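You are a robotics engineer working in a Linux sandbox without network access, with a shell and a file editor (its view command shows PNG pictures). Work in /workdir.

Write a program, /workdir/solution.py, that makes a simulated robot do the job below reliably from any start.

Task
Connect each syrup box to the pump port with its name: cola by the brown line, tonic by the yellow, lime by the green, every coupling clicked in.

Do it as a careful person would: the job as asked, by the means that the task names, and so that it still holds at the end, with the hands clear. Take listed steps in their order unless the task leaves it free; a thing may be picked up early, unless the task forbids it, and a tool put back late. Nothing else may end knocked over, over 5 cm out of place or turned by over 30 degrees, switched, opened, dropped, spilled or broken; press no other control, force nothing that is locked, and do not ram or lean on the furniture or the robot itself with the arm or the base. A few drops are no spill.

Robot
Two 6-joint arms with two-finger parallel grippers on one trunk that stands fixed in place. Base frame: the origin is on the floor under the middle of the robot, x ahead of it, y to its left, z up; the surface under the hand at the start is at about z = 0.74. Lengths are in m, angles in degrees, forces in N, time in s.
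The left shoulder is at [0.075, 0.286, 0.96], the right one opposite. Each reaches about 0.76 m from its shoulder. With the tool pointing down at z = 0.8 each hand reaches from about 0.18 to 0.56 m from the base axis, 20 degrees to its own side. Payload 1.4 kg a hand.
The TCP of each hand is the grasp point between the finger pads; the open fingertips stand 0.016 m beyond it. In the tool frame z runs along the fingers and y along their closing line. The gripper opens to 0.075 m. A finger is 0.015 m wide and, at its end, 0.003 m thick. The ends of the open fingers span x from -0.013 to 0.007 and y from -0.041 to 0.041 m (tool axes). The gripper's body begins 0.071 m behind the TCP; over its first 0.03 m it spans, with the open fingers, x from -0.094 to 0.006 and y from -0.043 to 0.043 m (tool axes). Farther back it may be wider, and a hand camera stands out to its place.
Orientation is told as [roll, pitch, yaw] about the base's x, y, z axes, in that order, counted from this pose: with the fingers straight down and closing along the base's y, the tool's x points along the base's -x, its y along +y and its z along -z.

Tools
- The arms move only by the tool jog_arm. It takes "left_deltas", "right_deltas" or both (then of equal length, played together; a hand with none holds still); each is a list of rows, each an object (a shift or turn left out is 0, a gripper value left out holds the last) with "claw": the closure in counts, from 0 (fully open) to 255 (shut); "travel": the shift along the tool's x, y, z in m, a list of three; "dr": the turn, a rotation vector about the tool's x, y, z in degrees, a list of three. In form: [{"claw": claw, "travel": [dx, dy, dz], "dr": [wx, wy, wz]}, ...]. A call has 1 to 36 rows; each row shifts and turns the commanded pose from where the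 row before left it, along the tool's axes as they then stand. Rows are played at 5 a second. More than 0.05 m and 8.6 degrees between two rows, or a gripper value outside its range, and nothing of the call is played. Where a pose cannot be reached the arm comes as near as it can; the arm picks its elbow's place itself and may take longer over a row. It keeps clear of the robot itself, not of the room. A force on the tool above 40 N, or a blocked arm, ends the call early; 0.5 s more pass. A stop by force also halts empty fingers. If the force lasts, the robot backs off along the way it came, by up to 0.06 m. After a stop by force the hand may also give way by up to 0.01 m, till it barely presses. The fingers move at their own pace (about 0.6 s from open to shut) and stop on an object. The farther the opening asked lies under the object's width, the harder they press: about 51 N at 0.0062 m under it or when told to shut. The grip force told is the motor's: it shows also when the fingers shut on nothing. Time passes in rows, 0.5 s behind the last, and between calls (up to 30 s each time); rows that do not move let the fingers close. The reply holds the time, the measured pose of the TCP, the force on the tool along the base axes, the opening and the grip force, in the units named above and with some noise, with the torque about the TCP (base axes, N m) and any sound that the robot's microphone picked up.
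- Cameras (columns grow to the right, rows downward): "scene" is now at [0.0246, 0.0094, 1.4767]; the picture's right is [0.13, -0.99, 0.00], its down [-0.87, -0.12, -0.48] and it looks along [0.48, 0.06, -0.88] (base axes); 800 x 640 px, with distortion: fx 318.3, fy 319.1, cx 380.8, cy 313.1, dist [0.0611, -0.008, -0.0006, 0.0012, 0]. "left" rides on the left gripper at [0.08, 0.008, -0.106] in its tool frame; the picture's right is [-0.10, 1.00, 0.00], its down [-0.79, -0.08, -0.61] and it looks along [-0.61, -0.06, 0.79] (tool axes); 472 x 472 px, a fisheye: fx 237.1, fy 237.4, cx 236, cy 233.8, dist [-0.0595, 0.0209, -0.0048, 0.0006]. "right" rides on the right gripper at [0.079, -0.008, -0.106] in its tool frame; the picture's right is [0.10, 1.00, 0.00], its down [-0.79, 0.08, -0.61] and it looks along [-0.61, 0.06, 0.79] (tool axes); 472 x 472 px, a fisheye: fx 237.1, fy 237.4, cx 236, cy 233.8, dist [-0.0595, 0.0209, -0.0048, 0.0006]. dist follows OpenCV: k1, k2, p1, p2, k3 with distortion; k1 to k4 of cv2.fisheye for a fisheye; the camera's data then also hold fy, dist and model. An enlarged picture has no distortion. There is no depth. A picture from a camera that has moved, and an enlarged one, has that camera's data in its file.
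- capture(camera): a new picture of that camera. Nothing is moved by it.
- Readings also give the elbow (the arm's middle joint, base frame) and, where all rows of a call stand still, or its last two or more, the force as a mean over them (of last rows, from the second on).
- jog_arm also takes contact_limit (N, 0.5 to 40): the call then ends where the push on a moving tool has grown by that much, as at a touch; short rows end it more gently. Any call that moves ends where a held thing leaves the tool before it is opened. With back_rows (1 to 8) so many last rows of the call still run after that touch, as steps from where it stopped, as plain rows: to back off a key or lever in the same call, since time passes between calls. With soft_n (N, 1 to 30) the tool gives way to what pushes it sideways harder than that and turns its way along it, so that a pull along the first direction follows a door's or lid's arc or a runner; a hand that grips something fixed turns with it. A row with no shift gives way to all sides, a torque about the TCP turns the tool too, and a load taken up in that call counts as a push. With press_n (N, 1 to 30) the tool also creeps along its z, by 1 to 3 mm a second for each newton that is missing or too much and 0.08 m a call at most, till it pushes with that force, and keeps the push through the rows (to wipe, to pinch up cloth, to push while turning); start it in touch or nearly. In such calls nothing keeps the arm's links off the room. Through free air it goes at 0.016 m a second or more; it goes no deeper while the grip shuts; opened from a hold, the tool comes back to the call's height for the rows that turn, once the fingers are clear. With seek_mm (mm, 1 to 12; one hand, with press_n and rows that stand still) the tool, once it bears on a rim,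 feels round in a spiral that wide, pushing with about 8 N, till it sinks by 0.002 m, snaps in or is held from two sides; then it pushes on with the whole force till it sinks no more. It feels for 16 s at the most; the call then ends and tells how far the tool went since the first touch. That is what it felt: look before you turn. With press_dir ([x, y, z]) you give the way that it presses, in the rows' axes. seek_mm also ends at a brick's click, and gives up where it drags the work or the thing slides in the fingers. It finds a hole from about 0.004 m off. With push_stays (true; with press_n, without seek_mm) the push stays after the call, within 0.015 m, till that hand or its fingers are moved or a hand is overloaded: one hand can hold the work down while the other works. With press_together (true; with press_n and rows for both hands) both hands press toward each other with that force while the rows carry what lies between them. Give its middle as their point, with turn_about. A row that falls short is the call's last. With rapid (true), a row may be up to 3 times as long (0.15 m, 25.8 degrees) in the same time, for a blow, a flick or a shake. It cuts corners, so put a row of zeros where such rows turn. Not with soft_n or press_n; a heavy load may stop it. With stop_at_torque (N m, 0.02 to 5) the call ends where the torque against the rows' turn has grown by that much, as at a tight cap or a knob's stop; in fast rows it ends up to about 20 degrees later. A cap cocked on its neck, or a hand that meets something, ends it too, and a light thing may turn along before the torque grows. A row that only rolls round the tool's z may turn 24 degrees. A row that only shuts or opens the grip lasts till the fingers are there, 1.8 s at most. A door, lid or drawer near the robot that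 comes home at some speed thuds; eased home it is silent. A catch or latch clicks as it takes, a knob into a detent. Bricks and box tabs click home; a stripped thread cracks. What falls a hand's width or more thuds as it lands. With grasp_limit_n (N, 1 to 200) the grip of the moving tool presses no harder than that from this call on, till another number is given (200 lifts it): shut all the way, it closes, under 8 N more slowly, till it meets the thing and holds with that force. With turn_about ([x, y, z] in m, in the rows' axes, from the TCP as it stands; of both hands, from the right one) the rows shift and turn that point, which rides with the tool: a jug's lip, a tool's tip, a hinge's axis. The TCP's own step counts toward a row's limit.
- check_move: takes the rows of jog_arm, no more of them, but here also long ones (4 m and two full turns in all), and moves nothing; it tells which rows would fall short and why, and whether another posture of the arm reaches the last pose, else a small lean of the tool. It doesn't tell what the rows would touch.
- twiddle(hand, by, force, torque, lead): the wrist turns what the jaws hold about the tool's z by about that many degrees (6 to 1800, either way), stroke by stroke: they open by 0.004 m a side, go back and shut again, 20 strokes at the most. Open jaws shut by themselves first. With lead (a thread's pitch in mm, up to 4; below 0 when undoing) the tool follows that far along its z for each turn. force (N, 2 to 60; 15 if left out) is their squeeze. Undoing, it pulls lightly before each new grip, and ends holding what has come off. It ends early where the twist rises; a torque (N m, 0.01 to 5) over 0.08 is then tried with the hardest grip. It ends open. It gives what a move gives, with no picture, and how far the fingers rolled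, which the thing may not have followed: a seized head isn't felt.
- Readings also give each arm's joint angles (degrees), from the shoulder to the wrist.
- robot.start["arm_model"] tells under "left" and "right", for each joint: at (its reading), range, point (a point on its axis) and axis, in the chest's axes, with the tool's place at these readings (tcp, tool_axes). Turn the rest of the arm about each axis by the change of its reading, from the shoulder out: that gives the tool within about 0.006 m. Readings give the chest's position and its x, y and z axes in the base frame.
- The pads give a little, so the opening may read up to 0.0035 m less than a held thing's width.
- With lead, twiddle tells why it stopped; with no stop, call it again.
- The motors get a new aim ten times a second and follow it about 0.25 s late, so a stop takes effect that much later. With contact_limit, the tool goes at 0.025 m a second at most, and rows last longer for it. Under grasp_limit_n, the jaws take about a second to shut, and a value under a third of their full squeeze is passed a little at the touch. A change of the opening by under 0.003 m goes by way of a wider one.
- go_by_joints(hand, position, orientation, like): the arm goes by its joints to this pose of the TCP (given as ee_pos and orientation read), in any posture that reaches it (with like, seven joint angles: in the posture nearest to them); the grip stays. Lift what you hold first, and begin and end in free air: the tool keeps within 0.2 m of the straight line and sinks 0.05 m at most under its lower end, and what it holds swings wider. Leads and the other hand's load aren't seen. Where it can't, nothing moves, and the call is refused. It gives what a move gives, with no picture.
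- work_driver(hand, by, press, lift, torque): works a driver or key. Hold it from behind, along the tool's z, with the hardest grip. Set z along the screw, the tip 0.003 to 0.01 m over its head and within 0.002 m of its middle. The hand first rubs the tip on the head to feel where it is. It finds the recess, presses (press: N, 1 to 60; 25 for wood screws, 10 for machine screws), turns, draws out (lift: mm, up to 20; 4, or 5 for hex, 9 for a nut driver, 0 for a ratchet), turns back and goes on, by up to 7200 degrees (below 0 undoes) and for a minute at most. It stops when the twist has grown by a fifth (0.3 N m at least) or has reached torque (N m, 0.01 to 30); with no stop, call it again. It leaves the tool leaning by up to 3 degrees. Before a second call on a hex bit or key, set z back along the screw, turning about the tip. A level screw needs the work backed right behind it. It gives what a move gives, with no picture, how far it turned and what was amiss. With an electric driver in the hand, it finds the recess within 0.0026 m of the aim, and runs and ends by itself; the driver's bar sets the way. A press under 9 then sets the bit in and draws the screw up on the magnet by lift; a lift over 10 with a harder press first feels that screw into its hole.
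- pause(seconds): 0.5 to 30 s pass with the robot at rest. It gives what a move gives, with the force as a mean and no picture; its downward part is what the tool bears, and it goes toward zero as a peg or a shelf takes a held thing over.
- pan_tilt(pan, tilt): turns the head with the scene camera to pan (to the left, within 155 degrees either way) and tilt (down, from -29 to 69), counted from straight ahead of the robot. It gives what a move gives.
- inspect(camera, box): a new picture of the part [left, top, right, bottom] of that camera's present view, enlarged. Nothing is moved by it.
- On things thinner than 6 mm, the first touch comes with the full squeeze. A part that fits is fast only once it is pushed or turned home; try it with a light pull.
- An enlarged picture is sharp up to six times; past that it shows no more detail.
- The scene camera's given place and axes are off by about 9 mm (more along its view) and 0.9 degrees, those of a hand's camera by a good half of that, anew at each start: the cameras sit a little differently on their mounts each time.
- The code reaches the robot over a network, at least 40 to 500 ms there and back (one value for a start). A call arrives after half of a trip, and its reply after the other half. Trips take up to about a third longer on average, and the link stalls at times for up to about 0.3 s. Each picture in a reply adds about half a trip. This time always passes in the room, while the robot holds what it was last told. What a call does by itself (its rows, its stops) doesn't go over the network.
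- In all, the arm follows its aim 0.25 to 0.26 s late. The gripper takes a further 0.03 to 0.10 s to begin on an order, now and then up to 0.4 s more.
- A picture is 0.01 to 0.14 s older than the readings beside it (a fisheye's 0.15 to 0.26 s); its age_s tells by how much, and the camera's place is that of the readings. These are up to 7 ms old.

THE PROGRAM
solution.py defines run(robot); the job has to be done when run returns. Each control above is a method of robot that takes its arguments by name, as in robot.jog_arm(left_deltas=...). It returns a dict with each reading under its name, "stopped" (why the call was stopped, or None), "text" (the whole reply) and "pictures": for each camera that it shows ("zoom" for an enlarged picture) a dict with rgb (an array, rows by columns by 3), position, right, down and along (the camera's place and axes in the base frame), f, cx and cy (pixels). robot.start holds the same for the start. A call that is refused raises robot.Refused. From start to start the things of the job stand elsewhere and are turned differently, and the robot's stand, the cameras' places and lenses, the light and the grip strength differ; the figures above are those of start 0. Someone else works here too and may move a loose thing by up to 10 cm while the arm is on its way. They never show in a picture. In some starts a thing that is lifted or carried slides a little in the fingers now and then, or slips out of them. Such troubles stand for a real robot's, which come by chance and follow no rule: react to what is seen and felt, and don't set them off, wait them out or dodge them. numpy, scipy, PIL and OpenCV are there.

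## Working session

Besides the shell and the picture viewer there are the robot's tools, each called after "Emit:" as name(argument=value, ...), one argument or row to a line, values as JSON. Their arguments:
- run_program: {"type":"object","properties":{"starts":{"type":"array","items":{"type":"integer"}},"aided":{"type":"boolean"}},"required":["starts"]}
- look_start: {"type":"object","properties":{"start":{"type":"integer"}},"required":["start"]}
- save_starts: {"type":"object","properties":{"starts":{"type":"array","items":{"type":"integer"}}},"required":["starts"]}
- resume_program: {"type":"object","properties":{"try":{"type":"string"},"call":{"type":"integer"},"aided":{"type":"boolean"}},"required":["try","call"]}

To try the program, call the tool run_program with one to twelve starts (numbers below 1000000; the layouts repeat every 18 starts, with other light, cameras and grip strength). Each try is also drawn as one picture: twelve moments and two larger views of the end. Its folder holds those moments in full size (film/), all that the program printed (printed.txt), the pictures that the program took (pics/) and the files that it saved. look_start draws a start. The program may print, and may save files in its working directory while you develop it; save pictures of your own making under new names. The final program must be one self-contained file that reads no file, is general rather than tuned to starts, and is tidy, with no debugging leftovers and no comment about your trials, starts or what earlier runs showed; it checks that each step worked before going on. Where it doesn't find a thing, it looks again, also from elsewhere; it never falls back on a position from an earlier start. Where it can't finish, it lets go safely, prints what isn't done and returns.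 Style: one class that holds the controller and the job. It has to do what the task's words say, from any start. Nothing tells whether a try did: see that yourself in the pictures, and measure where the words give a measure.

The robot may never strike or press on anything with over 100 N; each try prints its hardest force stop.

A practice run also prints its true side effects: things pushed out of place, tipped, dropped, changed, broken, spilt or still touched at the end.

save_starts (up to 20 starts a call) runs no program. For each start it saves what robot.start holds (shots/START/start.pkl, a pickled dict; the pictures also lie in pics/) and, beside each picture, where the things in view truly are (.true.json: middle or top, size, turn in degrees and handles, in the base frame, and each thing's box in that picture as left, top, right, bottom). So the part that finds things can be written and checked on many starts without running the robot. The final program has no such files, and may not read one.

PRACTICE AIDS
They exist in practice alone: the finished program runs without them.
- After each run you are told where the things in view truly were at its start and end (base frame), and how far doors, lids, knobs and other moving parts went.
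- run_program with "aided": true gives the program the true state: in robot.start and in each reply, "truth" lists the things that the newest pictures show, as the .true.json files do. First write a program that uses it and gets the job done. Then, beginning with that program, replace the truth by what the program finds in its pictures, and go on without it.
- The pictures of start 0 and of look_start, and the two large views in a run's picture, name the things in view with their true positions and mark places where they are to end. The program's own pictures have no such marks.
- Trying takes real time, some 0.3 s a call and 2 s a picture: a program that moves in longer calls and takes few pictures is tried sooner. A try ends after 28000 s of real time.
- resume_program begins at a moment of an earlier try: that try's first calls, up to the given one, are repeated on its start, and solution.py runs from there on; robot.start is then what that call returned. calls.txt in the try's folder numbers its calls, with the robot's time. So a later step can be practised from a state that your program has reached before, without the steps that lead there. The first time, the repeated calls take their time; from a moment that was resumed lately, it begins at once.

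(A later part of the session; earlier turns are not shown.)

```bash
cd /workdir && sed -n '290,324p' runs/032_start218/log.txt | cut -c1-200; awk '$2>550 && $2<571' runs/032_start218/calls.txt | cut -c1-200; ls -la runs/*/rec.pkl | tail -5; grep -n "find_couplings\|find_ports\|grip choice\|SETBACK\|^==\|lay \|  grip \|INJECT\|   ! " runs/032_start227/log.txt | sed -n '/^116:/,/^148:/p;/^263:/,/^460:/p' | cut -c1-190
```

```text
  grip choice right rpy [  0. -30.   0.] w 0.026 at [-64.    0.   -6.5] False room 7 clutter 0.04 margin 46 1.3s
    reach err [-4.  -1.  -3.2] miss [ 0.3 -0.  -0.5 -0.1  0.9  0.4] lag [ 0.  -0.  -0.3 -0.   0.1  0. ] t 509.6
  #128 find_lying_coupling (0.04, array([ 15.1,  -4. , -15. ,  -0.9,   0.3,   1.4]), array([0.64, 0.94], dtype=float32)) 2.7s
    reach err [-1.  -0.6 -1.4] miss [-0.  -0.3  0.1 -0.2 -0.1 -0.1] lag [-0.  -0.2 -0.2 -0.2  0.1 -0. ] t 514.7
  #129 find_lying_coupling (0.008, array([-0.2,  3.2,  4. , -0.3,  0.7, -0.2]), array([0.62, 0.93])) 0.8s
    reach err [0.2 0.3 2.9] miss [-0.1  0.5  0.2 -0.6 -0.1 -0. ] lag [-0.   0.1 -0.2 -0.5  0.  -0. ] t 517.3
  #130 find_lying_coupling (0.008, array([-0.6,  2.7,  0.3, -0.1,  0.1,  0.1]), array([0.65, 0.92])) 0.7s
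    reach err [ 6.5 -0.3  8.7] miss [ 0.1  1.3  0.3 -0.1 -0.8 -0.1] lag [-0.   0.8 -0.1 -0.6 -0.1 -0. ] t 519.8
  #131 find_lying_coupling (0.008, array([-0.2,  0.9,  0.5, -0.9,  0. , -0. ]), array([0.67, 0.94])) 0.8s
    reach err [ 7.2 -0.8  6.7] miss [ 0.1  0.7  0.5  0.1 -1.   0.1] lag [ 0.   1.1  0.1 -0.5 -0.6 -0. ] t 521.9
  #132 find_lying_coupling (0.008, array([ 0. ,  0.2,  0.3, -0.6,  0.2,  0.1]), array([0.69, 0.91])) 0.8s
    reach err [ 6.8 -0.9  5.9] miss [ 0.2  0.8  0.1  0.6 -0.9  0.1] lag [ 0.1  1.6  0.1 -0.2 -1.  -0. ] t 524.0
  #133 find_lying_coupling (0.008, array([-0.2, -0.1, -0.2,  0.1,  0.1,  0. ]), array([0.69, 0.93])) 0.6s
  SETBACK the fingers did not get round the coupling t 524.0
== ('pump', 'TONIC') t 529.9
  #134 find_ports [('bC', 0.94, [0.478, 0.208]), ('bL', 0.91, [0.477, -0.0])] 1.1s
  #135 find_ports [('bL', 0.91, [0.477, -0.0]), ('pT', 0.95, [0.469, -0.28])] 0.9s
  #136 find_couplings [(0.98, [0.435, -0.235], -36), (0.53, [0.597, 0.34], 6), (0.52, [0.589, 0.424], 6)] 0.5s
  grip choice right rpy [  0. -30.  16.] w 0.032 at [-63.7  -2.5  -6.5] False room 9 clutter 0.16 margin 40 1.1s
    reach err [-2.7 -1.3 -1.5] miss [ 0.4 -0.2  0.2 -0.8  0.8  0.5] lag [ 0.  -0.1  0.1 -0.4  0.   0. ] t 538.1
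  #137 find_lying_coupling (0.04, array([ 15. ,  -0.8, -13.6,  -1.5,  -0.1,   1.2]), array([0.67, 0.88], dtype=float32)) 2.3s
    reach err [3.  1.1 1.5] miss [-0.   0.   0.2  0.4 -0.1 -0. ] lag [-0.  -0.1  0.1 -0.2 -0.  -0. ] t 542.7
  #138 find_lying_coupling (0.008, array([-0. ,  1.2,  2.1, -0.6,  0.5, -0.2]), array([0.65, 0.91])) 0.7s
    reach err [-1.5  0.2  1.2] miss [-0.1  0.5 -0.3 -0.1  0.  -0.4] lag [-0.   0.2 -0.1 -0.3 -0.  -0. ] t 545.4
  #139 find_lying_coupling (0.008, array([-1.3,  2.7,  0.7, -0.4,  0.2, -0. ]), array([0.64, 0.8 ])) 0.7s
    reach err [-1.8 -1.6  2. ] miss [-0.   0.5  0.  -1.  -0.3  0.1] lag [-0.   0.4 -0.1 -0.8 -0.  -0. ] t 547.7
  #140 find_lying_coupling (0.008, array([0.5, 2.2, 0.4, 0.1, 0. , 0.4]), array([0.61, 0.77])) 0.8s
    reach err [-3.3 -2.9  1.6] miss [ 0.1  0.5 -0.1 -1.2 -0.3  0.1] lag [-0.   0.7 -0.1 -1.4 -0.2 -0. ] t 549.8
  #141 find_lying_coupling (0.008, array([-0.3,  0.1, -0.1,  0.1,  0.1, -0.1]), array([0.59, 0.79])) 0.6s
    reach err [-3.2 -2.6  1.4] miss [-0.   0.5 -0.1 -1.1 -0.4  0.4] lag [-0.   0.9 -0.1 -2.  -0.4  0.1] t 551.8
  #142 find_lying_coupling (0.008, array([-0.3,  0.5, -0.2,  0.2, -0. ,  0.1]), array([0.59, 0.79])) 0.7s
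  grip 0.005 52.6
  lay [ 0.409 -0.288  0.738] -34.71415451278738
   ! 561.9 ['stopped in row 18 (right hand): the force on the tool passed its limit at 40 N (the readings are from after the stop); the commanded pose is now the measured one']
  SETBACK stopped in row 18 (right hand): the force on the tool passed its limit at 40 N (the readings are from after the stop); the commanded pose is now the measured one t 561.9
350 551.8 s jog_arm
351 551.9 s inspect
352 554.8 s jog_arm
353 561.9 s jog_arm
354 563.3 s jog_arm
355 564.6 s jog_arm
356 565.9 s jog_arm
357 567.8 s jog_arm
358 569.2 s go_by_joints
359 569.3 s inspect
360 570.6 s inspect
-rw-r--r-- 1 agent agent 39859053 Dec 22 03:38 runs/025_start206/rec.pkl
-rw-r--r-- 1 agent agent 38823444 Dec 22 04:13 runs/026_start216/rec.pkl
-rw-r--r-- 1 agent agent 38825834 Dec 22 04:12 runs/026_start218/rec.pkl
-rw-r--r-- 1 agent agent 40830853 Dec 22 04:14 runs/026_start221/rec.pkl
-rw-r--r-- 1 agent agent 39125800 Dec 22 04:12 runs/026_start223/rec.pkl
116:== ('box', 'LIME') t 204.5
117:  #47 find_ports [('bL', 0.92, [0.548, 0.034]), ('bT', 0.9, [0.548, 0.139]), ('bC', 0.93, [0.546, 0.243])] 1.2s
118:  #48 find_ports [('bL', 0.92, [0.548, 0.034]), ('pT', 0.9, [0.525, -0.263])] 1.3s
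119:  #49 find_couplings [(0.89, [0.499, 0.239], 53), (0.21, [0.382, 0.026], 114), (0.2, [0.474, 0.205], -131)] 0.3s
120:  grip choice left rpy [  0. -30.   0.] w 0.034 at [-9.  0. -4.] True room 8 clutter 0.00 margin 52 1.6s
133:  grip 0.0163 55.8
136:  INJECT high
137:  grip 0.0 39.2
139:  SETBACK the fingers did not hold the coupling squarely t 241.4
140:== ('box', 'LIME') t 248.8
141:  #57 find_ports [('bL', 0.92, [0.548, 0.034]), ('bT', 0.91, [0.547, 0.139]), ('bC', 0.93, [0.546, 0.243])] 1.3s
142:  #58 find_ports [('bL', 0.92, [0.548, 0.034]), ('pT', 0.9, [0.525, -0.263])] 1.1s
143:  #59 find_couplings [(0.2, [0.546, 0.077], -18), (0.2, [0.375, 0.01], -72), (0.19, [0.39, -0.008], 114)] 0.2s
144:  #60 find_couplings [(0.21, [0.367, 0.007], -72), (0.18, [0.358, 0.047], -131)] 0.1s
145:  #61 find_couplings [(0.2, [0.396, -0.004], 114), (0.2, [0.381, 0.016], -72), (0.18, [0.387, 0.076], -149)] 0.1s
146:  #62 find_couplings [(0.2, [0.544, 0.077], -18), (0.2, [0.376, 0.01], -72), (0.18, [0.391, -0.01], 114)] 0.1s
147:  SETBACK the coupling was not to be seen t 258.3
148:== ('box', 'LIME') t 259.9
263:== ('pump', 'TONIC') t 447.5
264:  #119 find_ports [('bL', 0.92, [0.548, 0.034]), ('bC', 0.93, [0.546, 0.243])] 0.7s
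265:  #120 find_ports [('bL', 0.92, [0.548, 0.034]), ('pT', 0.9, [0.525, -0.263])] 1.0s
266:  #121 find_couplings [(0.99, [0.51, -0.211], -30), (0.47, [0.658, 0.458], 12), (0.38, [0.616, 0.436], 96)] 0.6s
267:  grip choice right rpy [  0. -30.  16.] w 0.032 at [-63.7  -2.5  -6.5] False room 4 clutter 0.16 margin 58 1.4s
275:   ! 468.5 ['stopped in row 7 (right hand): the force on the tool passed its limit at 42 N (the readings are from after the stop); the commanded pose is now the measured one']
276:  SETBACK stopped in row 7 (right hand): the force on the tool passed its limit at 42 N (the readings are from after the stop); the commanded pose is now the measured one t 468.5
277:== ('pump', 'TONIC') t 473.2
278:  #126 find_ports [('bL', 0.92, [0.548, 0.034]), ('bC', 0.93, [0.546, 0.243])] 1.1s
279:  #127 find_ports [('bL', 0.92, [0.548, 0.034]), ('pT', 0.9, [0.525, -0.263])] 1.0s
280:  #128 find_couplings [(0.98, [0.51, -0.211], -30), (0.48, [0.658, 0.458], 12), (0.38, [0.616, 0.436], 96)] 0.6s
281:  grip choice right rpy [  9.2 -29.7  -4.6] w 0.026 at [-64.    0.8  -5.4] False room 4 clutter 0.21 margin 56 1.5s
294:  grip 0.0043 56.0
295:  lay [ 0.443 -0.249  0.732] -41.86805676960135
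296:   ! 506.7 ['heard: pop']
298:== ('pump', 'TONIC') t 514.5
299:  #135 find_ports [('bL', 0.92, [0.548, 0.034]), ('bC', 0.93, [0.546, 0.243])] 1.0s
300:  #136 find_ports [('bL', 0.92, [0.548, 0.034]), ('pL', 0.87, [0.535, -0.183]), ('pT', 0.9, [0.525, -0.263])] 1.4s
301:  #137 find_couplings [(0.96, [0.418, -0.269], -59), (0.47, [0.658, 0.458], 12), (0.38, [0.616, 0.436], 96)] 0.6s
302:  grip choice right rpy [  0. -30.   0.] w 0.026 at [-9.   0.   1.5] True room 38 clutter 0.13 margin 47 1.8s
311:  grip 0.0165 56.4
328:   ! 557.2 ['heard: snap', 'stopped in row 7 (right hand): the arm was blocked; the commanded pose is now the measured one']
335:== ('box', 'COLA') t 569.4
336:  #149 find_ports [('bL', 0.92, [0.548, 0.034]), ('bC', 0.93, [0.546, 0.243]), ('pL', 0.57, [0.412, 0.23])] 1.3s
337:  #150 find_ports [('bL', 0.92, [0.548, 0.034]), ('pL', 0.89, [0.548, -0.201])] 1.1s
338:  #151 find_couplings [(0.96, [0.448, 0.265], 48), (0.24, [0.336, 0.049], 132), (0.22, [0.418, 0.23], -138)] 0.2s
339:  grip choice left rpy [  0. -30.   0.] w 0.034 at [-9.  0. -4.] True room 46 clutter 0.00 margin 58 2.6s
352:  grip 0.0162 56.0
355:  INJECT high
356:   ! 605.1 ['heard: thud']
357:  grip 0.0001 38.7
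359:  SETBACK the fingers did not hold the coupling squarely t 609.3
360:== ('box', 'COLA') t 616.2
361:  #159 find_ports [('bL', 0.92, [0.548, 0.034]), ('bC', 0.93, [0.546, 0.243])] 1.2s
362:  #160 find_ports [('bL', 0.92, [0.548, 0.034]), ('pL', 0.89, [0.548, -0.201])] 1.1s
363:  #161 find_couplings [(0.98, [0.481, 0.253], 48), (0.22, [0.45, 0.221], -138), (0.18, [0.343, 0.053], 119)] 0.2s
364:  grip choice left rpy [  0. -30.   0.] w 0.034 at [-9.  0. -4.] True room 22 clutter 0.00 margin 61 2.6s
373:  grip 0.0165 56.0
390:   ! 660.8 ['heard: snap', 'stopped in row 8 (left hand): the arm was blocked; the commanded pose is now the measured one']
397:  #173 find_ports [('bL', 0.92, [0.548, 0.034])] 1.0s
398:  #174 find_ports [('bL', 0.92, [0.548, 0.034]), ('pL', 0.89, [0.548, -0.201])] 0.8s
399:  #175 find_couplings [(0.93, [0.45, -0.262], -30), (0.63, [0.55, 0.085], 6), (0.21, [0.378, -0.2], 132)] 0.3s
400:== ('pump', 'LIME') t 672.7
401:  #176 find_ports [('bL', 0.92, [0.548, 0.034])] 0.9s
402:  #177 find_ports [('bL', 0.92, [0.548, 0.034]), ('pL', 0.89, [0.548, -0.201])] 1.2s
403:  #178 find_couplings [(0.93, [0.45, -0.262], -30), (0.63, [0.55, 0.085], 6), (0.21, [0.378, -0.2], 132)] 0.3s
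404:  grip choice right rpy [  0. -30.   0.] w 0.026 at [-9.   0.   1.5] True room 19 clutter 0.21 margin 53 2.6s
417:  grip 0.0163 56.1
434:   ! 723.9 ['heard: snap', 'stopped in row 7 (right hand): the arm was blocked; the commanded pose is now the measured one']
441:== ('box', 'LIME') t 735.9
442:  #192 find_ports [('bL', 0.92, [0.548, 0.034])] 0.8s
443:  #193 find_ports [('bL', 0.92, [0.548, 0.034])] 0.8s
444:  #194 find_couplings [(0.62, [0.55, 0.085], 6), (0.19, [0.348, -0.022], 119), (0.18, [0.421, -0.161], 138)] 0.2s
445:  grip choice left rpy [  0. -30.   0.] w 0.016 at [-37.    0.   -6.5] False room 8 clutter 0.00 margin 55 1.9s
456:  grip 0.0076 56.0
457:  lay [0.495 0.043 0.752] 2.1686824996781398
459:== ('box', 'LIME') t 775.5
460:  #200 find_ports [('bL', 0.92, [0.548, 0.034])] 0.8s
```

View /workdir/runs/032_start218/film.png

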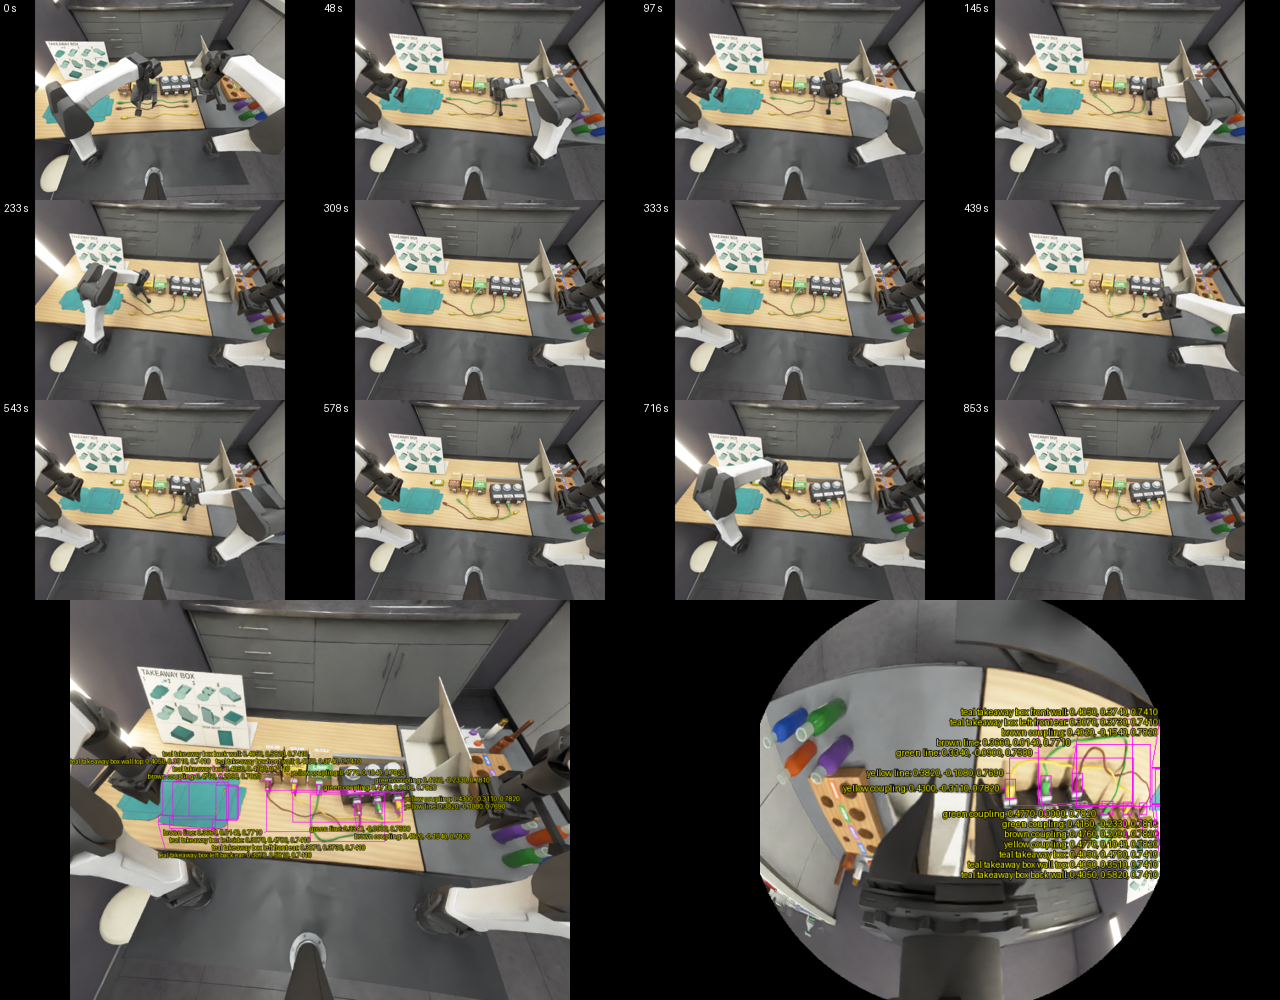

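```bash
cd /workdir && cat build.sh && wc -l src/*.py && cat src/d_job.py
```

```text
#!/bin/sh
cd /workdir; cat src/a_geom.py > solution.py; printf '\n\n' >> solution.py; cat src/b_vis.py src/c_scene.py src/d_job.py >> solution.py
[ "$1" = final ] || cat src/e_dev.py >> solution.py
python3 -m py_compile solution.py; rm -rf __pycache__
  176 src/a_geom.py
  394 src/b_vis.py
  170 src/c_scene.py
  584 src/d_job.py
   71 src/e_dev.py
   79 src/exp1.py
  106 src/exp2.py
   11 src/exp3.py
   22 src/r1.py
   23 src/r2.py
   23 src/shove.py
 1659 total


# ---------------------------------------------------------------- the job

class Setback(Exception):
    """A step did not work, so the coupling has to be tried afresh."""


class LineFitter:
    """Controls the arms and connects the lines, one coupling at a time."""

    HEAD_POSES = ((5, 60), (-20, 64), (30, 64), (5, 45))
    PARKING = {"left": (0.27, 0.46, 0.99), "right": (0.27, -0.42, 0.99)}
    READY = {"left": (0.29, 0.2, 0.94), "right": (0.29, -0.2, 0.94)}
    CARRY_HEIGHT = 0.87
    TRIES_PER_ROUND = (7, 4, 3)

    def __init__(self, robot):
        self.robot, self.reply = robot, robot.start
        self.arms = {hand: self.describe_arm(hand) for hand in HANDS}
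        self.arm = self.arms["left"]
        self.head, self.head_picture = None, None
        self.ports, self.plugged = {}, set()
        self.overview, self.lines = None, {}
        # The grips that have just failed to take the coupling at work, and the ports and hands of failed plugging.
        self.failed_grips, self.failed_plugs = [], []
        # The coupling at work: where it lay, its pose in the hand, its port as that hand sees it, whether it clicked.
        self.lying, self.held, self.port, self.snapped = None, None, None, False

    def describe_arm(self, hand):
        start = self.robot.start
        tool = pose(start[hand + "_ee_pos"], turn(*start[hand + "_orientation"]) @ FINGERS_DOWN)
        chain, lens = arm_chain(start, hand), start["pictures"][hand]
        seed = solve_joints(chain, tool_pose(self.READY[hand], 20), np.radians(start[hand + "_joint angles"])[JOINTS])
        return SimpleNamespace(hand=hand, chain=chain, seed=seed, aim=tool, lens=lens, lags=np.radians(FRICTION_LAGS),
                               mount=inverse(tool) @ camera_pose(lens), mount_error=None, shift=np.zeros(3))

    def ask(self, control, **arguments):
        try:
            reply = getattr(self.robot, control)(**arguments)
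        except self.robot.Refused as refusal:
            raise Setback(f"{control} was refused: {refusal}") from refusal
        self.snapped = self.snapped or "snap" in reply["text"]
        return reply

    # ------------------------------------------------------------ moving the arm at work

    def tool(self):
        return pose(self.reply[self.arm.hand + "_ee_pos"], turn(*self.reply[self.arm.hand + "_orientation"]) @ FINGERS_DOWN)

    def width(self):
        return self.reply[self.arm.hand + "_width"]

    def joints(self, goal):
        joints = solve_joints(self.arm.chain, goal, self.arm.seed)
        if joints is None:
            raise Setback("a pose was out of reach")
        return joints

    def command(self, joints):
        """The tool's pose at joint angles, kept inside their ranges."""
        low, high = self.arm.chain.limits.T
        return forward(self.arm.chain, np.clip(joints, low + 0.035, high - 0.035))[0]

    def play(self, poses, width=None, step=0.04, rest=1):
        """Commands the poses in turn, and the opening if one is given."""
        arm, path = self.arm, [self.arm.aim]
        for start, goal in itertools.pairwise([arm.aim, *poses]):
            way = offset(start, goal)
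            count = int(np.ceil(max(np.linalg.norm(way[:3]) / step, np.degrees(np.linalg.norm(way[3:])) / 7.5, 1)))
            path += [self.command(self.joints(nudged(start, way * (k + 1) / count))) for k in range(count)]
        path += rest * path[-1:]
        for first in range(0, len(path) - 1, 36):
            part = path[first:first + 37]
            rows = rows_along(part)
            if width is not None:
                rows[0]["claw"] = int(round(255 * (1 - width / FULL_OPENING)))
            self.reply = self.ask("jog_arm", **{arm.hand + "_deltas": rows})
            arm.aim = part[-1]
            if self.reply["stopped"] or "out of reach" in self.reply["text"]:
                arm.aim = self.tool()
                raise Setback(self.reply["stopped"] or "a pose was out of reach")

    def lag(self, change):
        """How far each joint's command has to lead it, for a change of its angle."""
        backward, onward = self.arm.lags
        return (backward + onward + np.clip(change / np.radians(0.3), -1, 1) * (onward - backward)) / 2

    def reach(self, goal, via=(), width=None, step=0.012, in_free_air=True):
        """Brings the tool itself to goal, allowing for the joints' friction and sag, and learns these anew."""
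        before, wanted = self.joints(via[-1] if via else self.tool()), self.joints(goal)
        self.play([*via, self.command(wanted + self.lag(wanted - before))], width, step)
        if "leant on" in self.reply["text"]:
            raise Setback("the arm touched something")
        if in_free_air:
            after, usual = self.joints(self.tool()), np.radians(FRICTION_LAGS)
            lead, moved = self.joints(self.arm.aim) - after, np.abs(after - before) > np.radians(2.5 if via else 0.8)
            surprise = lead - np.where(moved, self.lag(after - before), np.clip(lead, *self.arm.lags))
            onward = np.where(moved, after > before, surprise > 0)
            lags = self.arm.lags + np.clip(surprise, -0.025, 0.025) * np.where([~onward, onward], 0.7, 0.35)
            self.arm.lags = np.clip(lags, usual - 0.055, usual + 0.055)

    def park(self):
        """Lifts the hand clear and takes it, close by the trunk, out of the head camera's way."""
        tool, parking = self.tool(), tool_pose(self.PARKING[self.arm.hand])
        if tool[2, 3] < 0.89:
            with contextlib.suppress(Setback):
                self.play([pose([min(0.0, 0.4 - tool[0, 3]) / 2, 0, 0.92 - tool[2, 3]]) @ self.arm.aim], rest=0)
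        if abs(tool[1, 3]) < 0.3:
            with contextlib.suppress(Setback):
                self.play([tool_pose(self.READY[self.arm.hand])], rest=0)
        like = np.insert(np.degrees(self.joints(parking)), 2, 0).tolist()
        try:
            self.reply = self.ask("go_by_joints", hand=self.arm.hand, position=parking[:3, 3].tolist(), orientation=[0, 0, 0], like=like)
            self.arm.aim = self.tool() if self.reply["stopped"] else parking
        except Setback:
            with contextlib.suppress(Setback):
                self.play([parking])

    # ------------------------------------------------------------ looking

    def look_down(self, head, x_range, y_range):
        """An enlarged picture of a part of the table, taken with the head at a pan and tilt."""
        if head != self.head:
            self.reply = self.ask("pan_tilt", pan=head[0], tilt=head[1])
            self.head, self.head_picture = head, self.ask("capture", camera="scene")["pictures"]["scene"]
        picture = self.head_picture
        corners = apply(inverse(camera_pose(picture)), list(itertools.product(x_range, y_range, (TABLE, TABLE + 0.06))))
        pixels = np.clip(project(picture, corners), 0, picture["rgb"].shape[1::-1])
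        return self.ask("inspect", camera="scene", box=[int(v) for v in (*pixels.min(axis=0), *pixels.max(axis=0))])["pictures"]["zoom"]

    def look_ahead(self, point, half_size):
        """An enlarged picture from the hand around a point of the tool's frame, and the camera's pose."""
        error = np.eye(4) if self.arm.mount_error is None else self.arm.mount_error
        column, row = project(self.arm.lens, apply(inverse(self.arm.mount) @ error, point))[0]
        box = np.clip([column - half_size, row - half_size, column + half_size, row + half_size], 0, self.arm.lens["rgb"].shape[0])
        picture = self.ask("inspect", camera=self.arm.hand, box=[int(v) for v in box])["pictures"]["zoom"]
        return picture, self.tool() @ inverse(self.tool() @ error) @ camera_pose(picture)

    def calibrate(self):
        """Learns from the open fingers where the hand's camera truly sits."""
        self.play([tool_pose(self.READY[self.arm.hand])], 0.06, rest=2)
        picture, camera = self.look_ahead(FINGER_CORNER, 90)
        expected = inverse(camera) @ self.tool()
        seen, score, found = find_fingers(picture, expected, self.width())
        if score > 0.45 and found > 0.4:
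            self.arm.mount_error = inverse(expected) @ seen

    def note_port(self, key, port):
        """Notes where a port now stands. The pump's other ports go with it."""
        if key[0] == "pump" and key in self.ports:
            motion = port @ inverse(self.ports[key])
            self.ports.update({other: motion @ place for other, place in self.ports.items() if other[0] == "pump"})
        self.ports[key] = port

    def survey(self, wanted):
        """Finds the free ports and reads their names, from one place after another till the wanted ones show."""
        free = set()
        for head in self.HEAD_POSES:
            found = [port for y_range in ((-0.05, 0.48), (-0.36, 0.14)) for port in find_ports(self.look_down(head, (0.42, 0.68), y_range))]
            seen = {(kind, name): port for fit, kind, name, port in sorted(found, key=lambda port: port[0]) if fit > 0.7}
            for kind in BODIES:
                row = [key for key in seen if key[0] == kind and key not in self.plugged]
                if len(row) > (1 if kind == "pump" else 2):
                    ports = lined_up([seen[key] for key in row])
                else:
                    ports = [pose(seen[key][:3, 3], self.ports.get(key, seen[key])[:3, :3]) for key in row]
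                for key, port in zip(row, ports):
                    self.note_port(key, port)
            free |= set(seen)
            if free >= set(wanted):
                break
        return free

    def solids(self):
        return [solid for key, port in self.ports.items() for solid in port_solids(key[0], port, key in self.plugged)]

    def partner(self, key):
        return next(kind for kind in BODIES if kind != key[0]), key[1]

    def look_over(self, head):
        self.overview = self.look_down(head, (0.17, 0.66), (-0.45, 0.55))
        self.lines = line_images(self.overview, self.solids())

    def loose_ends(self, name, least):
        """The poses of the couplings of a line that the last look over the table showed in front of the ports."""
        limit = max(port[0, 3] for port in self.ports.values()) + 0.04
        return [end for score, end in find_couplings(self.overview, self.lines[LINES[name]]) if score > least and end[0, 3] < limit]

    def loose_end(self, key):
        """The pose of the coupling on the table that belongs in a port."""
        port, partner = self.ports[key], self.ports[self.partner(key)]
        wanted = 1 if self.partner(key) in self.plugged else 2

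        def detour(coupling):
            return np.linalg.norm((coupling - port)[:2, 3]) - np.linalg.norm((coupling - partner)[:2, 3])

        for head, least in zip(self.HEAD_POSES, (0.6, 0.55, 0.45, 0.35)):
            self.look_over(head)
            ends = self.loose_ends(key[1], least)[:wanted]
            if len(ends) == wanted or ends and detour(ends[0]) < 0:
                return min(ends, key=detour)
        raise Setback("the coupling was not to be seen")

    def hangs_in(self, key):
        """Whether a coupling of the port's own colour is in it."""
        self.look_over(self.HEAD_POSES[0])
        body = np.array(list(itertools.product(np.linspace(-0.034, -0.014, 6), (-0.005, 0, 0.005), [0])))
        places = [apply(self.ports[key], body + [0, aside, 0]) for aside in (-0.012, 0, 0.012)]
        return any(values_at(self.overview, self.lines[LINES[key[1]]], points).mean() > 0.6 for points in places)

    # ------------------------------------------------------------ taking up and laying down

    def margin(self, arm, goal, rise=0.0):
        """By how many degrees all joints stay inside their ranges at a pose of the tool, and so much above it."""
        margins = []
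        for height in {0.0, rise}:
            joints = solve_joints(arm.chain, pose([0, 0, height]) @ goal, arm.seed)
            if joints is None:
                return -180
            margins += [*(joints - arm.chain.limits[:, 0]), *(arm.chain.limits[:, 1] - joints), joints[ELBOW] - LEAST_BEND]
        return np.degrees(min(margins))

    def clutter(self, points, name):
        """The share of the points at which another line than the named one lies."""
        images = [self.lines[colour] for other, colour in LINES.items() if other != name]
        return np.max([values_at(self.overview, image, points) for image in images], axis=0).mean()

    def strays(self, tool):
        """Whether the wrist would lean out beside the row of ports, where other things stand."""
        (x, y, _), places = apply(tool, WRIST), np.array([port[:3, 3] for port in self.ports.values()])
        return x > places[:, 0].min() - 0.09 and not places[:, 1].min() - 0.1 < y < places[:, 1].max() + 0.1

    def passable(self, arm, tool):
        """Whether an arm gets down to a pose, with some room to spare, without meeting the robot itself."""
        path = [arm.aim, tool_pose(self.READY[arm.hand])] + [pose([-0.012, 0, height]) @ tool for height in (0.12, 0.06, 0)]
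        return "short by" not in self.ask("check_move", **{arm.hand + "_deltas": rows_along(path)})["text"]

    def likeness(self, grip):
        """How much a grip is like those that failed."""
        steps = [offset(grip.tool, other.tool) for other in self.failed_grips]
        return sum(2 + max(0.0, 1 - np.linalg.norm(step[3:]) / 0.35) for step in steps if np.linalg.norm(step[:3]) < 0.022)

    def effort(self, arm, coupling, key):
        """How ill an arm is suited to bring a coupling to a port."""
        stretch = sum(abs(place[1, 3] - self.READY[arm.hand][1]) for place in (coupling, self.ports[key]))
        strain = np.clip(32 - self.margin(arm, seated(self.ports[key], make_grip())), 0, 32)
        return 3.5 * stretch + strain / 4 + self.failed_plugs.count((key, arm.hand))

    def choose_grip(self, coupling, key):
        """The arm and grip to take a coupling with; its plugs tells whether it will do for the port."""
        efforts, solids, choices = [(self.effort(arm, coupling, key), arm) for arm in self.arms.values()], self.solids(), []
        for grip in all_grips():
            grip.room = room_for_hand(coupling @ grip.tool, grip.width, solids)
            if grip.room > -0.003 and not self.strays(coupling @ grip.tool):
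                cost = grip.cost + 20 * (not grip.plugs) + grip.shyness * self.clutter(apply(coupling, grip.swept), key[1])
                cost += 200 * max(0.008 - grip.room, 0) + 40 * (grip.room < 0.002) + 4 * self.likeness(grip)
< truncated lines 275-320 >
...:
            raise Setback("the fingers did not hold the coupling squarely")

    def lift(self):
        """The poses that raise the held coupling, first drawing it out from under whatever is over it."""
        coupling = self.tool() @ self.held
        over = apply(pose(-self.arm.shift) @ coupling, list(itertools.product((0, 0.016, NOSE_TIP), (-0.009, 0.009), (0.02, 0.04))))
        ways = np.outer((0, 0.015, 0.025, 0.035), -coupling[:3, 0] * [1, 1, 0] - [0.5, 0, 0])
        back = next((way for way in ways if clearance(over + way, self.solids()) > 0.008), ways[-1])
        rise = self.CARRY_HEIGHT - coupling[2, 3]
        return [pose(back + [0, 0, height]) @ self.arm.aim for height in (min(rise, 0.008), rise)]

    def lay(self, coupling):
        """Puts the held coupling down at a pose."""
        tool = coupling @ inverse(self.held)
        via = self.lift() + [pose([0, 0, self.CARRY_HEIGHT - coupling[2, 3]]) @ tool]
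        self.reach(pose([0, 0, 0.005]) @ tool, via, step=0.025, in_free_air=False)
        self.let_go()

    def let_go(self):
        self.held = None
        with contextlib.suppress(Setback):
            self.play([], max(self.width(), BODY_WIDTH) + 0.012, rest=3)
            self.play([pose([0, 0, 0.04]) @ self.arm.aim @ pose([0, 0, -0.02])], step=0.02, rest=0)

    def better_place(self, key, eagerness):
        """A free place in reach for the held coupling; the more eagerness, the more it nears and faces its port."""
        port, solids = self.ports[key], self.solids()
        side = np.sign(self.ports[self.partner(key)][1, 3] - port[1, 3])
        away = (90 - side * (heading(self.lying) - heading(port))) % 360 - 90
        outline = np.array(list(itertools.product(np.arange(-0.03, 0.031, 0.005), np.arange(-0.025, 0.026, 0.005), [0])))
        target, places = apply(port, [-0.13, 0, 0]), []
        for angle, x, y in itertools.product(np.linspace(np.clip(away, -45, 45), away, 5), *2 * [np.arange(-0.08, 0.081, 0.01)]):
            place = pose(self.lying[:3, 3] + [x, y, 0], turn(yaw=heading(port) - side * angle))
            unshifted = pose(-self.arm.shift) @ place
            cost = eagerness * (abs(angle) / 10 + 10 * np.linalg.norm((place[:3, 3] - target)[:2])) + abs(angle - away) / 50 + 5 * np.hypot(x, y)
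            places.append((cost + 20 * self.clutter(apply(unshifted, outline), key[1]), place, unshifted))
        for _, place, unshifted in sorted(places, key=lambda choice: choice[0]):
            room = min(room_for_hand(unshifted @ make_grip().tool, 0.035, solids), clearance(apply(unshifted, outline), solids))
            if room > 0.022 and self.margin(self.arm, place @ inverse(self.held), 0.125) > 0:
                return place
        return self.lying

    # ------------------------------------------------------------ plugging in

    def before(self, gap, aside=0.0, rise=0.0):
        """The tool's pose that holds the coupling's nose at a gap in front of the port."""
        return self.port @ pose([-gap - NOSE_TIP, aside, rise]) @ inverse(self.held)

    def nose(self):
        """Where the tip of the held coupling is, in the port's frame."""
        return apply(inverse(self.port) @ self.tool() @ self.held, [NOSE_TIP, 0, 0])

    def see_held(self, colour):
        """Sees how the coupling lies in the fingers. Gives the picture and the camera's pose."""
        self.check_grip()
        picture, camera = self.look_ahead(FINGER_CORNER - [0.018, 0, 0], 48)
        for window in (0.004, 0.01):
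            seen, score, found = find_held_coupling(picture, colour, inverse(camera) @ self.tool() @ self.held, window)
            if score > 0.4 and found > 0.45:
                self.held = inverse(self.tool()) @ camera @ seen
                if apply(inverse(self.held), FINGER_CORNER)[0] > -0.002:
                    raise Setback("the coupling had slid back in the fingers")
                return picture, camera
        raise Setback("the coupling was not to be seen in the fingers")

    def unhidden(self, picture, camera):
        tool = inverse(camera) @ self.tool()
        return clear_of_hand(picture, tool @ pose([0, self.held[1, 3], 0]), BODY_WIDTH, tool @ self.held)

    def see_station(self, key):
        """Finds the port from all that the hand sees of it and its neighbours. Tells whether it did."""
        spacing, row = BODIES[key[0]].spacing, {}
        for other, port in self.ports.items():
            x, y, _ = apply(inverse(self.ports[key]), port[:3, 3])
            if other[0] == key[0] and np.hypot(x, y - spacing * round(y / spacing)) < 0.012:
                row[other] = spacing * round(y / spacing)
        places, free = np.array(list(row.values())), [y for other, y in row.items() if other not in self.plugged]
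        picture, camera = self.look_ahead(apply(inverse(self.tool()) @ self.port, [0, places.mean() / 2, 0]), 110)
        seen, score, found = find_station(picture, key[0], places, free, inverse(camera) @ self.port, self.unhidden(picture, camera))
        if score < 0.38 or found < 0.45 or abs(offset(self.port, camera @ seen)[1]) > 0.038:
            return False
        self.port = camera @ seen
        return True

    def find_port(self, key):
        """Carries the coupling to its port and looks down at that from beside it."""
        via, side = self.lift(), np.sign(self.ports[self.partner(key)][1, 3] - self.ports[key][1, 3])
        for gap, aside in ((0.025, 0.035), (0.025, -0.035), (0.05, 0.045), (0.06, -0.04)):
            lookout = self.before(gap, side * aside, self.CARRY_HEIGHT - self.port[2, 3])
            if self.margin(self.arm, lookout) > 5:
                self.reach(lookout, via, step=0.035)
                self.check_grip()
                via = []
                if self.see_station(key):
                    return
        raise Setback("the port was not where it had been seen")

    def advance(self, key, gap, aside=0.0, rise=0.0):
        """Brings the nose to a gap before the port, which seems to drift as far as the hand is turned otherwise than it reads."""
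        way, twist = (self.before(gap, aside, rise) - self.tool())[:3, 3], self.port[:3, :3] @ self.ports[key][:3, :3].T
        self.port = pose(way - twist @ way) @ self.port
        self.reach(self.before(gap, aside, rise), step=np.clip(np.linalg.norm(way) / 4, 0.006, 0.018), in_free_air=gap > 0)

    def see_hole(self, key, known):
        """Finds the hole between the fingers, beyond the held coupling. Tells whether it did."""
        picture, camera = self.see_held(LINES[key[1]])
        seen, score, found = find_hole(picture, inverse(camera) @ self.port, self.unhidden(picture, camera), known)
        if score < 0.5 or found < 0.5:
            return False
        self.port = camera @ seen
        return True

    def line_up(self, key):
        """Brings the nose close before the hole, always from farther off, and so low that the hole still shows."""
        known, aside, asides = False, 0.0, itertools.cycle((0.009, -0.009, 0.0))
        for allowed in np.linspace(0.0035, 0.007, 5):
            self.advance(key, 0.03, aside, -0.003)
            if not known and not self.see_hole(key, known):
                aside = next(asides)
                continue
            self.advance(key, 0.016, 0, -0.003)
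            known, aside = self.see_hole(key, known=True), 0.0
            if known and np.hypot(*self.nose()[1:] - [0, -0.002]) < allowed:
                return
        raise Setback("the nose could not be brought before the hole")

    def enter(self, key, rise):
        """Sets the nose into the hole with a light push, and aims anew where that shows it beside the hole."""
        aim = np.array([0.0, rise])
        for _ in range(3):
            self.line_up(key)
            for gap in (0.006, 0.004, 0.004):
                self.advance(key, gap, *aim)
                self.see_hole(key, known=True)
                if np.hypot(*self.nose()[1:] - aim) < 0.003:
                    break
            self.advance(key, -0.005, *aim)
            self.bear(range(1, 9), 0.012)
            if self.nose()[0] > 0.005 or not self.see_hole(key, known=True) or np.hypot(*self.nose()[1:]) < 0.0035:
                return
            aim -= 0.5 * self.nose()[1:]

    def bear(self, forces, step, ahead=0.0, lean=np.eye(3)):
        """Pushes the coupling along the port's axis with each of the forces in turn, by commanding poses beyond it."""
        start = self.port @ pose([self.nose()[0] + ahead, 0, 0], lean)
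        try:
            joints = self.joints(start @ pose([-NOSE_TIP, 0, 0]) @ inverse(self.held))
        except Setback:
            joints = self.joints(self.tool())
        tool, jacobian = forward(self.arm.chain, joints)
        axis, lever = start[:3, 0], start[:3, 3] - tool[:3, 3]
        onward = np.linalg.pinv(jacobian) @ np.r_[0.01 * axis, 0, 0, 0]
        give = jacobian.T @ np.r_[axis, np.cross(lever, axis)] / STIFFNESS
        with contextlib.suppress(Setback):
            self.play([self.command(joints + self.lag(onward * np.sign(force)) + force * give) for force in forces], step=step)
        self.check_grip()

    def push_home(self):
        """Pushes till the coupling clicks, following what slides away and leaning a little each way if need be."""
        for force, pitch, yaw in ((26, 0, 0), (31, 0, 0), (31, 0, 0), (31, 0, 3), (31, 0, -3), (31, 3, 0), (31, -3, 0)):
            if self.snapped:
                break
            self.bear(force * np.array([0.4, 0.55, 0.7, 0.85, 1, 1, 0.7, 0.45, 0.2]), 0.045, 0.005, turn(0, pitch, yaw))
            depth, aside, _ = self.nose()
            if depth > NOSE_LENGTH + 0.003 or self.snapped and depth < NOSE_LENGTH - 0.003:
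                self.port = self.port @ pose([depth - NOSE_LENGTH, aside, 0], turn(yaw=-np.degrees(aside / 0.12)))
            if depth < 0.003 and force > 26:
                break

    def draw_out(self, limit):
        """Pulls at the coupling with a force that grows to a limit. Tells whether it came out."""
        for force in range(0, limit + 1, 3):
            self.bear([-force], 0.02)
            if self.nose()[0] < -0.001:
                self.snapped = False
                self.reach(self.before(0.025), in_free_air=False)
                return True
        self.bear([0], 0.03)
        return False

    def make_fast(self, key):
        """Pushes the coupling home and tries it with a pull. Tells whether it holds; if not, it is out again."""
        stood = self.port
        self.push_home()
        self.note_port(key, self.ports[key] @ inverse(stood) @ self.port)
        if self.draw_out(6 if self.snapped else 15):
            return False
        if not self.snapped:
            raise Setback("the coupling stuck")
        return True

    def plug(self, key):
        """Brings the held coupling into its port till it clicks and withstands a pull."""
        self.failed_plugs.append((key, self.arm.hand))
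        self.port = pose(self.arm.shift) @ self.ports[key]
        for rise in (0.0005, 0.003, -0.002):
            self.find_port(key)
            self.enter(key, rise)
            if self.make_fast(key):
                return
        raise Setback("the coupling did not click in")

    # ------------------------------------------------------------ the whole job

    def attempt(self, key):
        """Takes a coupling and plugs it in, or lays it where it can be taken better."""
        half_in = pose([NOSE_LENGTH / 2 - NOSE_TIP, 0, 0])
        hanging = key not in self.survey([key]) and self.hangs_in(key)
        coupling = self.ports[key] @ half_in if hanging else self.loose_end(key)
        self.arm, grip = self.choose_grip(coupling, key)
        self.pick(LINES[key[1]], coupling, grip)
        if hanging:
            self.port = pose((self.lying @ inverse(half_in))[:3, 3], self.ports[key][:3, :3])
            self.lying = self.port @ pose([-0.1, 0, BODY_WIDTH / 2 - HOLE_HEIGHT])
            if self.make_fast(key):
                return
        if grip.plugs:
            self.plug(key)
        else:
            self.lay(self.better_place(key, 0 if grip.by_hose else 1))

    def clear_away(self):
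        """Lets go of a coupling that has clicked in, puts down any other, and parks the hand."""
        if self.held is not None:
            raised = self.width() > HOSE_READINGS[0] and (self.tool() @ self.held)[2, 3] > self.lying[2, 3] + 0.015
            inside = self.port is not None and (np.abs(self.nose() - [0.02, 0, 0]) < [0.025, 0.015, 0.015]).all()
            with contextlib.suppress(Setback):
                if raised and not self.snapped and (not inside or self.draw_out(15)):
                    self.lay(self.lying)
        if self.held is not None:
            self.let_go()
        self.park()

    def connect(self, key, tries):
        self.failed_grips.clear()
        for _ in range(tries):
            self.snapped = False
            try:
                self.attempt(key)
            except Setback as setback:
                print(f"{key[1]} {key[0]}: {setback}")
            self.clear_away()
            if self.snapped:
                return self.plugged.add(key)

    def order(self):
        """The free ports, from where the boxes and the pump meet outward, so that no line comes to bar a free port."""
        def rank(key):
            middle = np.mean([port[1, 3] for (kind, _), port in self.ports.items() if kind != key[0]])
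            return sum(abs(port[1, 3] - middle) < abs(self.ports[key][1, 3] - middle) for (kind, _), port in self.ports.items() if kind == key[0])

        keys = [key for key in self.ports if key not in self.plugged and self.partner(key) in self.ports]
        return sorted(keys, key=lambda key: (rank(key) > 1, key[0] == "box", rank(key)))

    def check_work(self):
        """Counts a port as open again where its hole shows and its line has a loose end too many."""
        for key in self.plugged & self.survey(set(PORTS) - set(self.ports)):
            self.look_over(self.HEAD_POSES[0])
            if len(self.loose_ends(key[1], 0.6)) > (self.partner(key) not in self.plugged):
                self.plugged.remove(key)

    def run(self):
        for self.arm in self.arms.values():
            with contextlib.suppress(Setback):
                self.play([tool_pose(self.PARKING[self.arm.hand])], rest=0)
        try:
            self.survey(PORTS)
            for tries in self.TRIES_PER_ROUND:
                for key in self.order():
                    self.connect(key, tries)
                self.check_work()
                if self.plugged == set(PORTS):
                    return print("All three lines are connected and every coupling has clicked in.")
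        except Setback as setback:
            print(setback)
        for kind, name in sorted(set(PORTS) - self.plugged):
            print(f"Not done: the {LINES[name]} line is not connected to the {name} {kind} port.")


def run(robot):
    LineFitter(robot).run()
```

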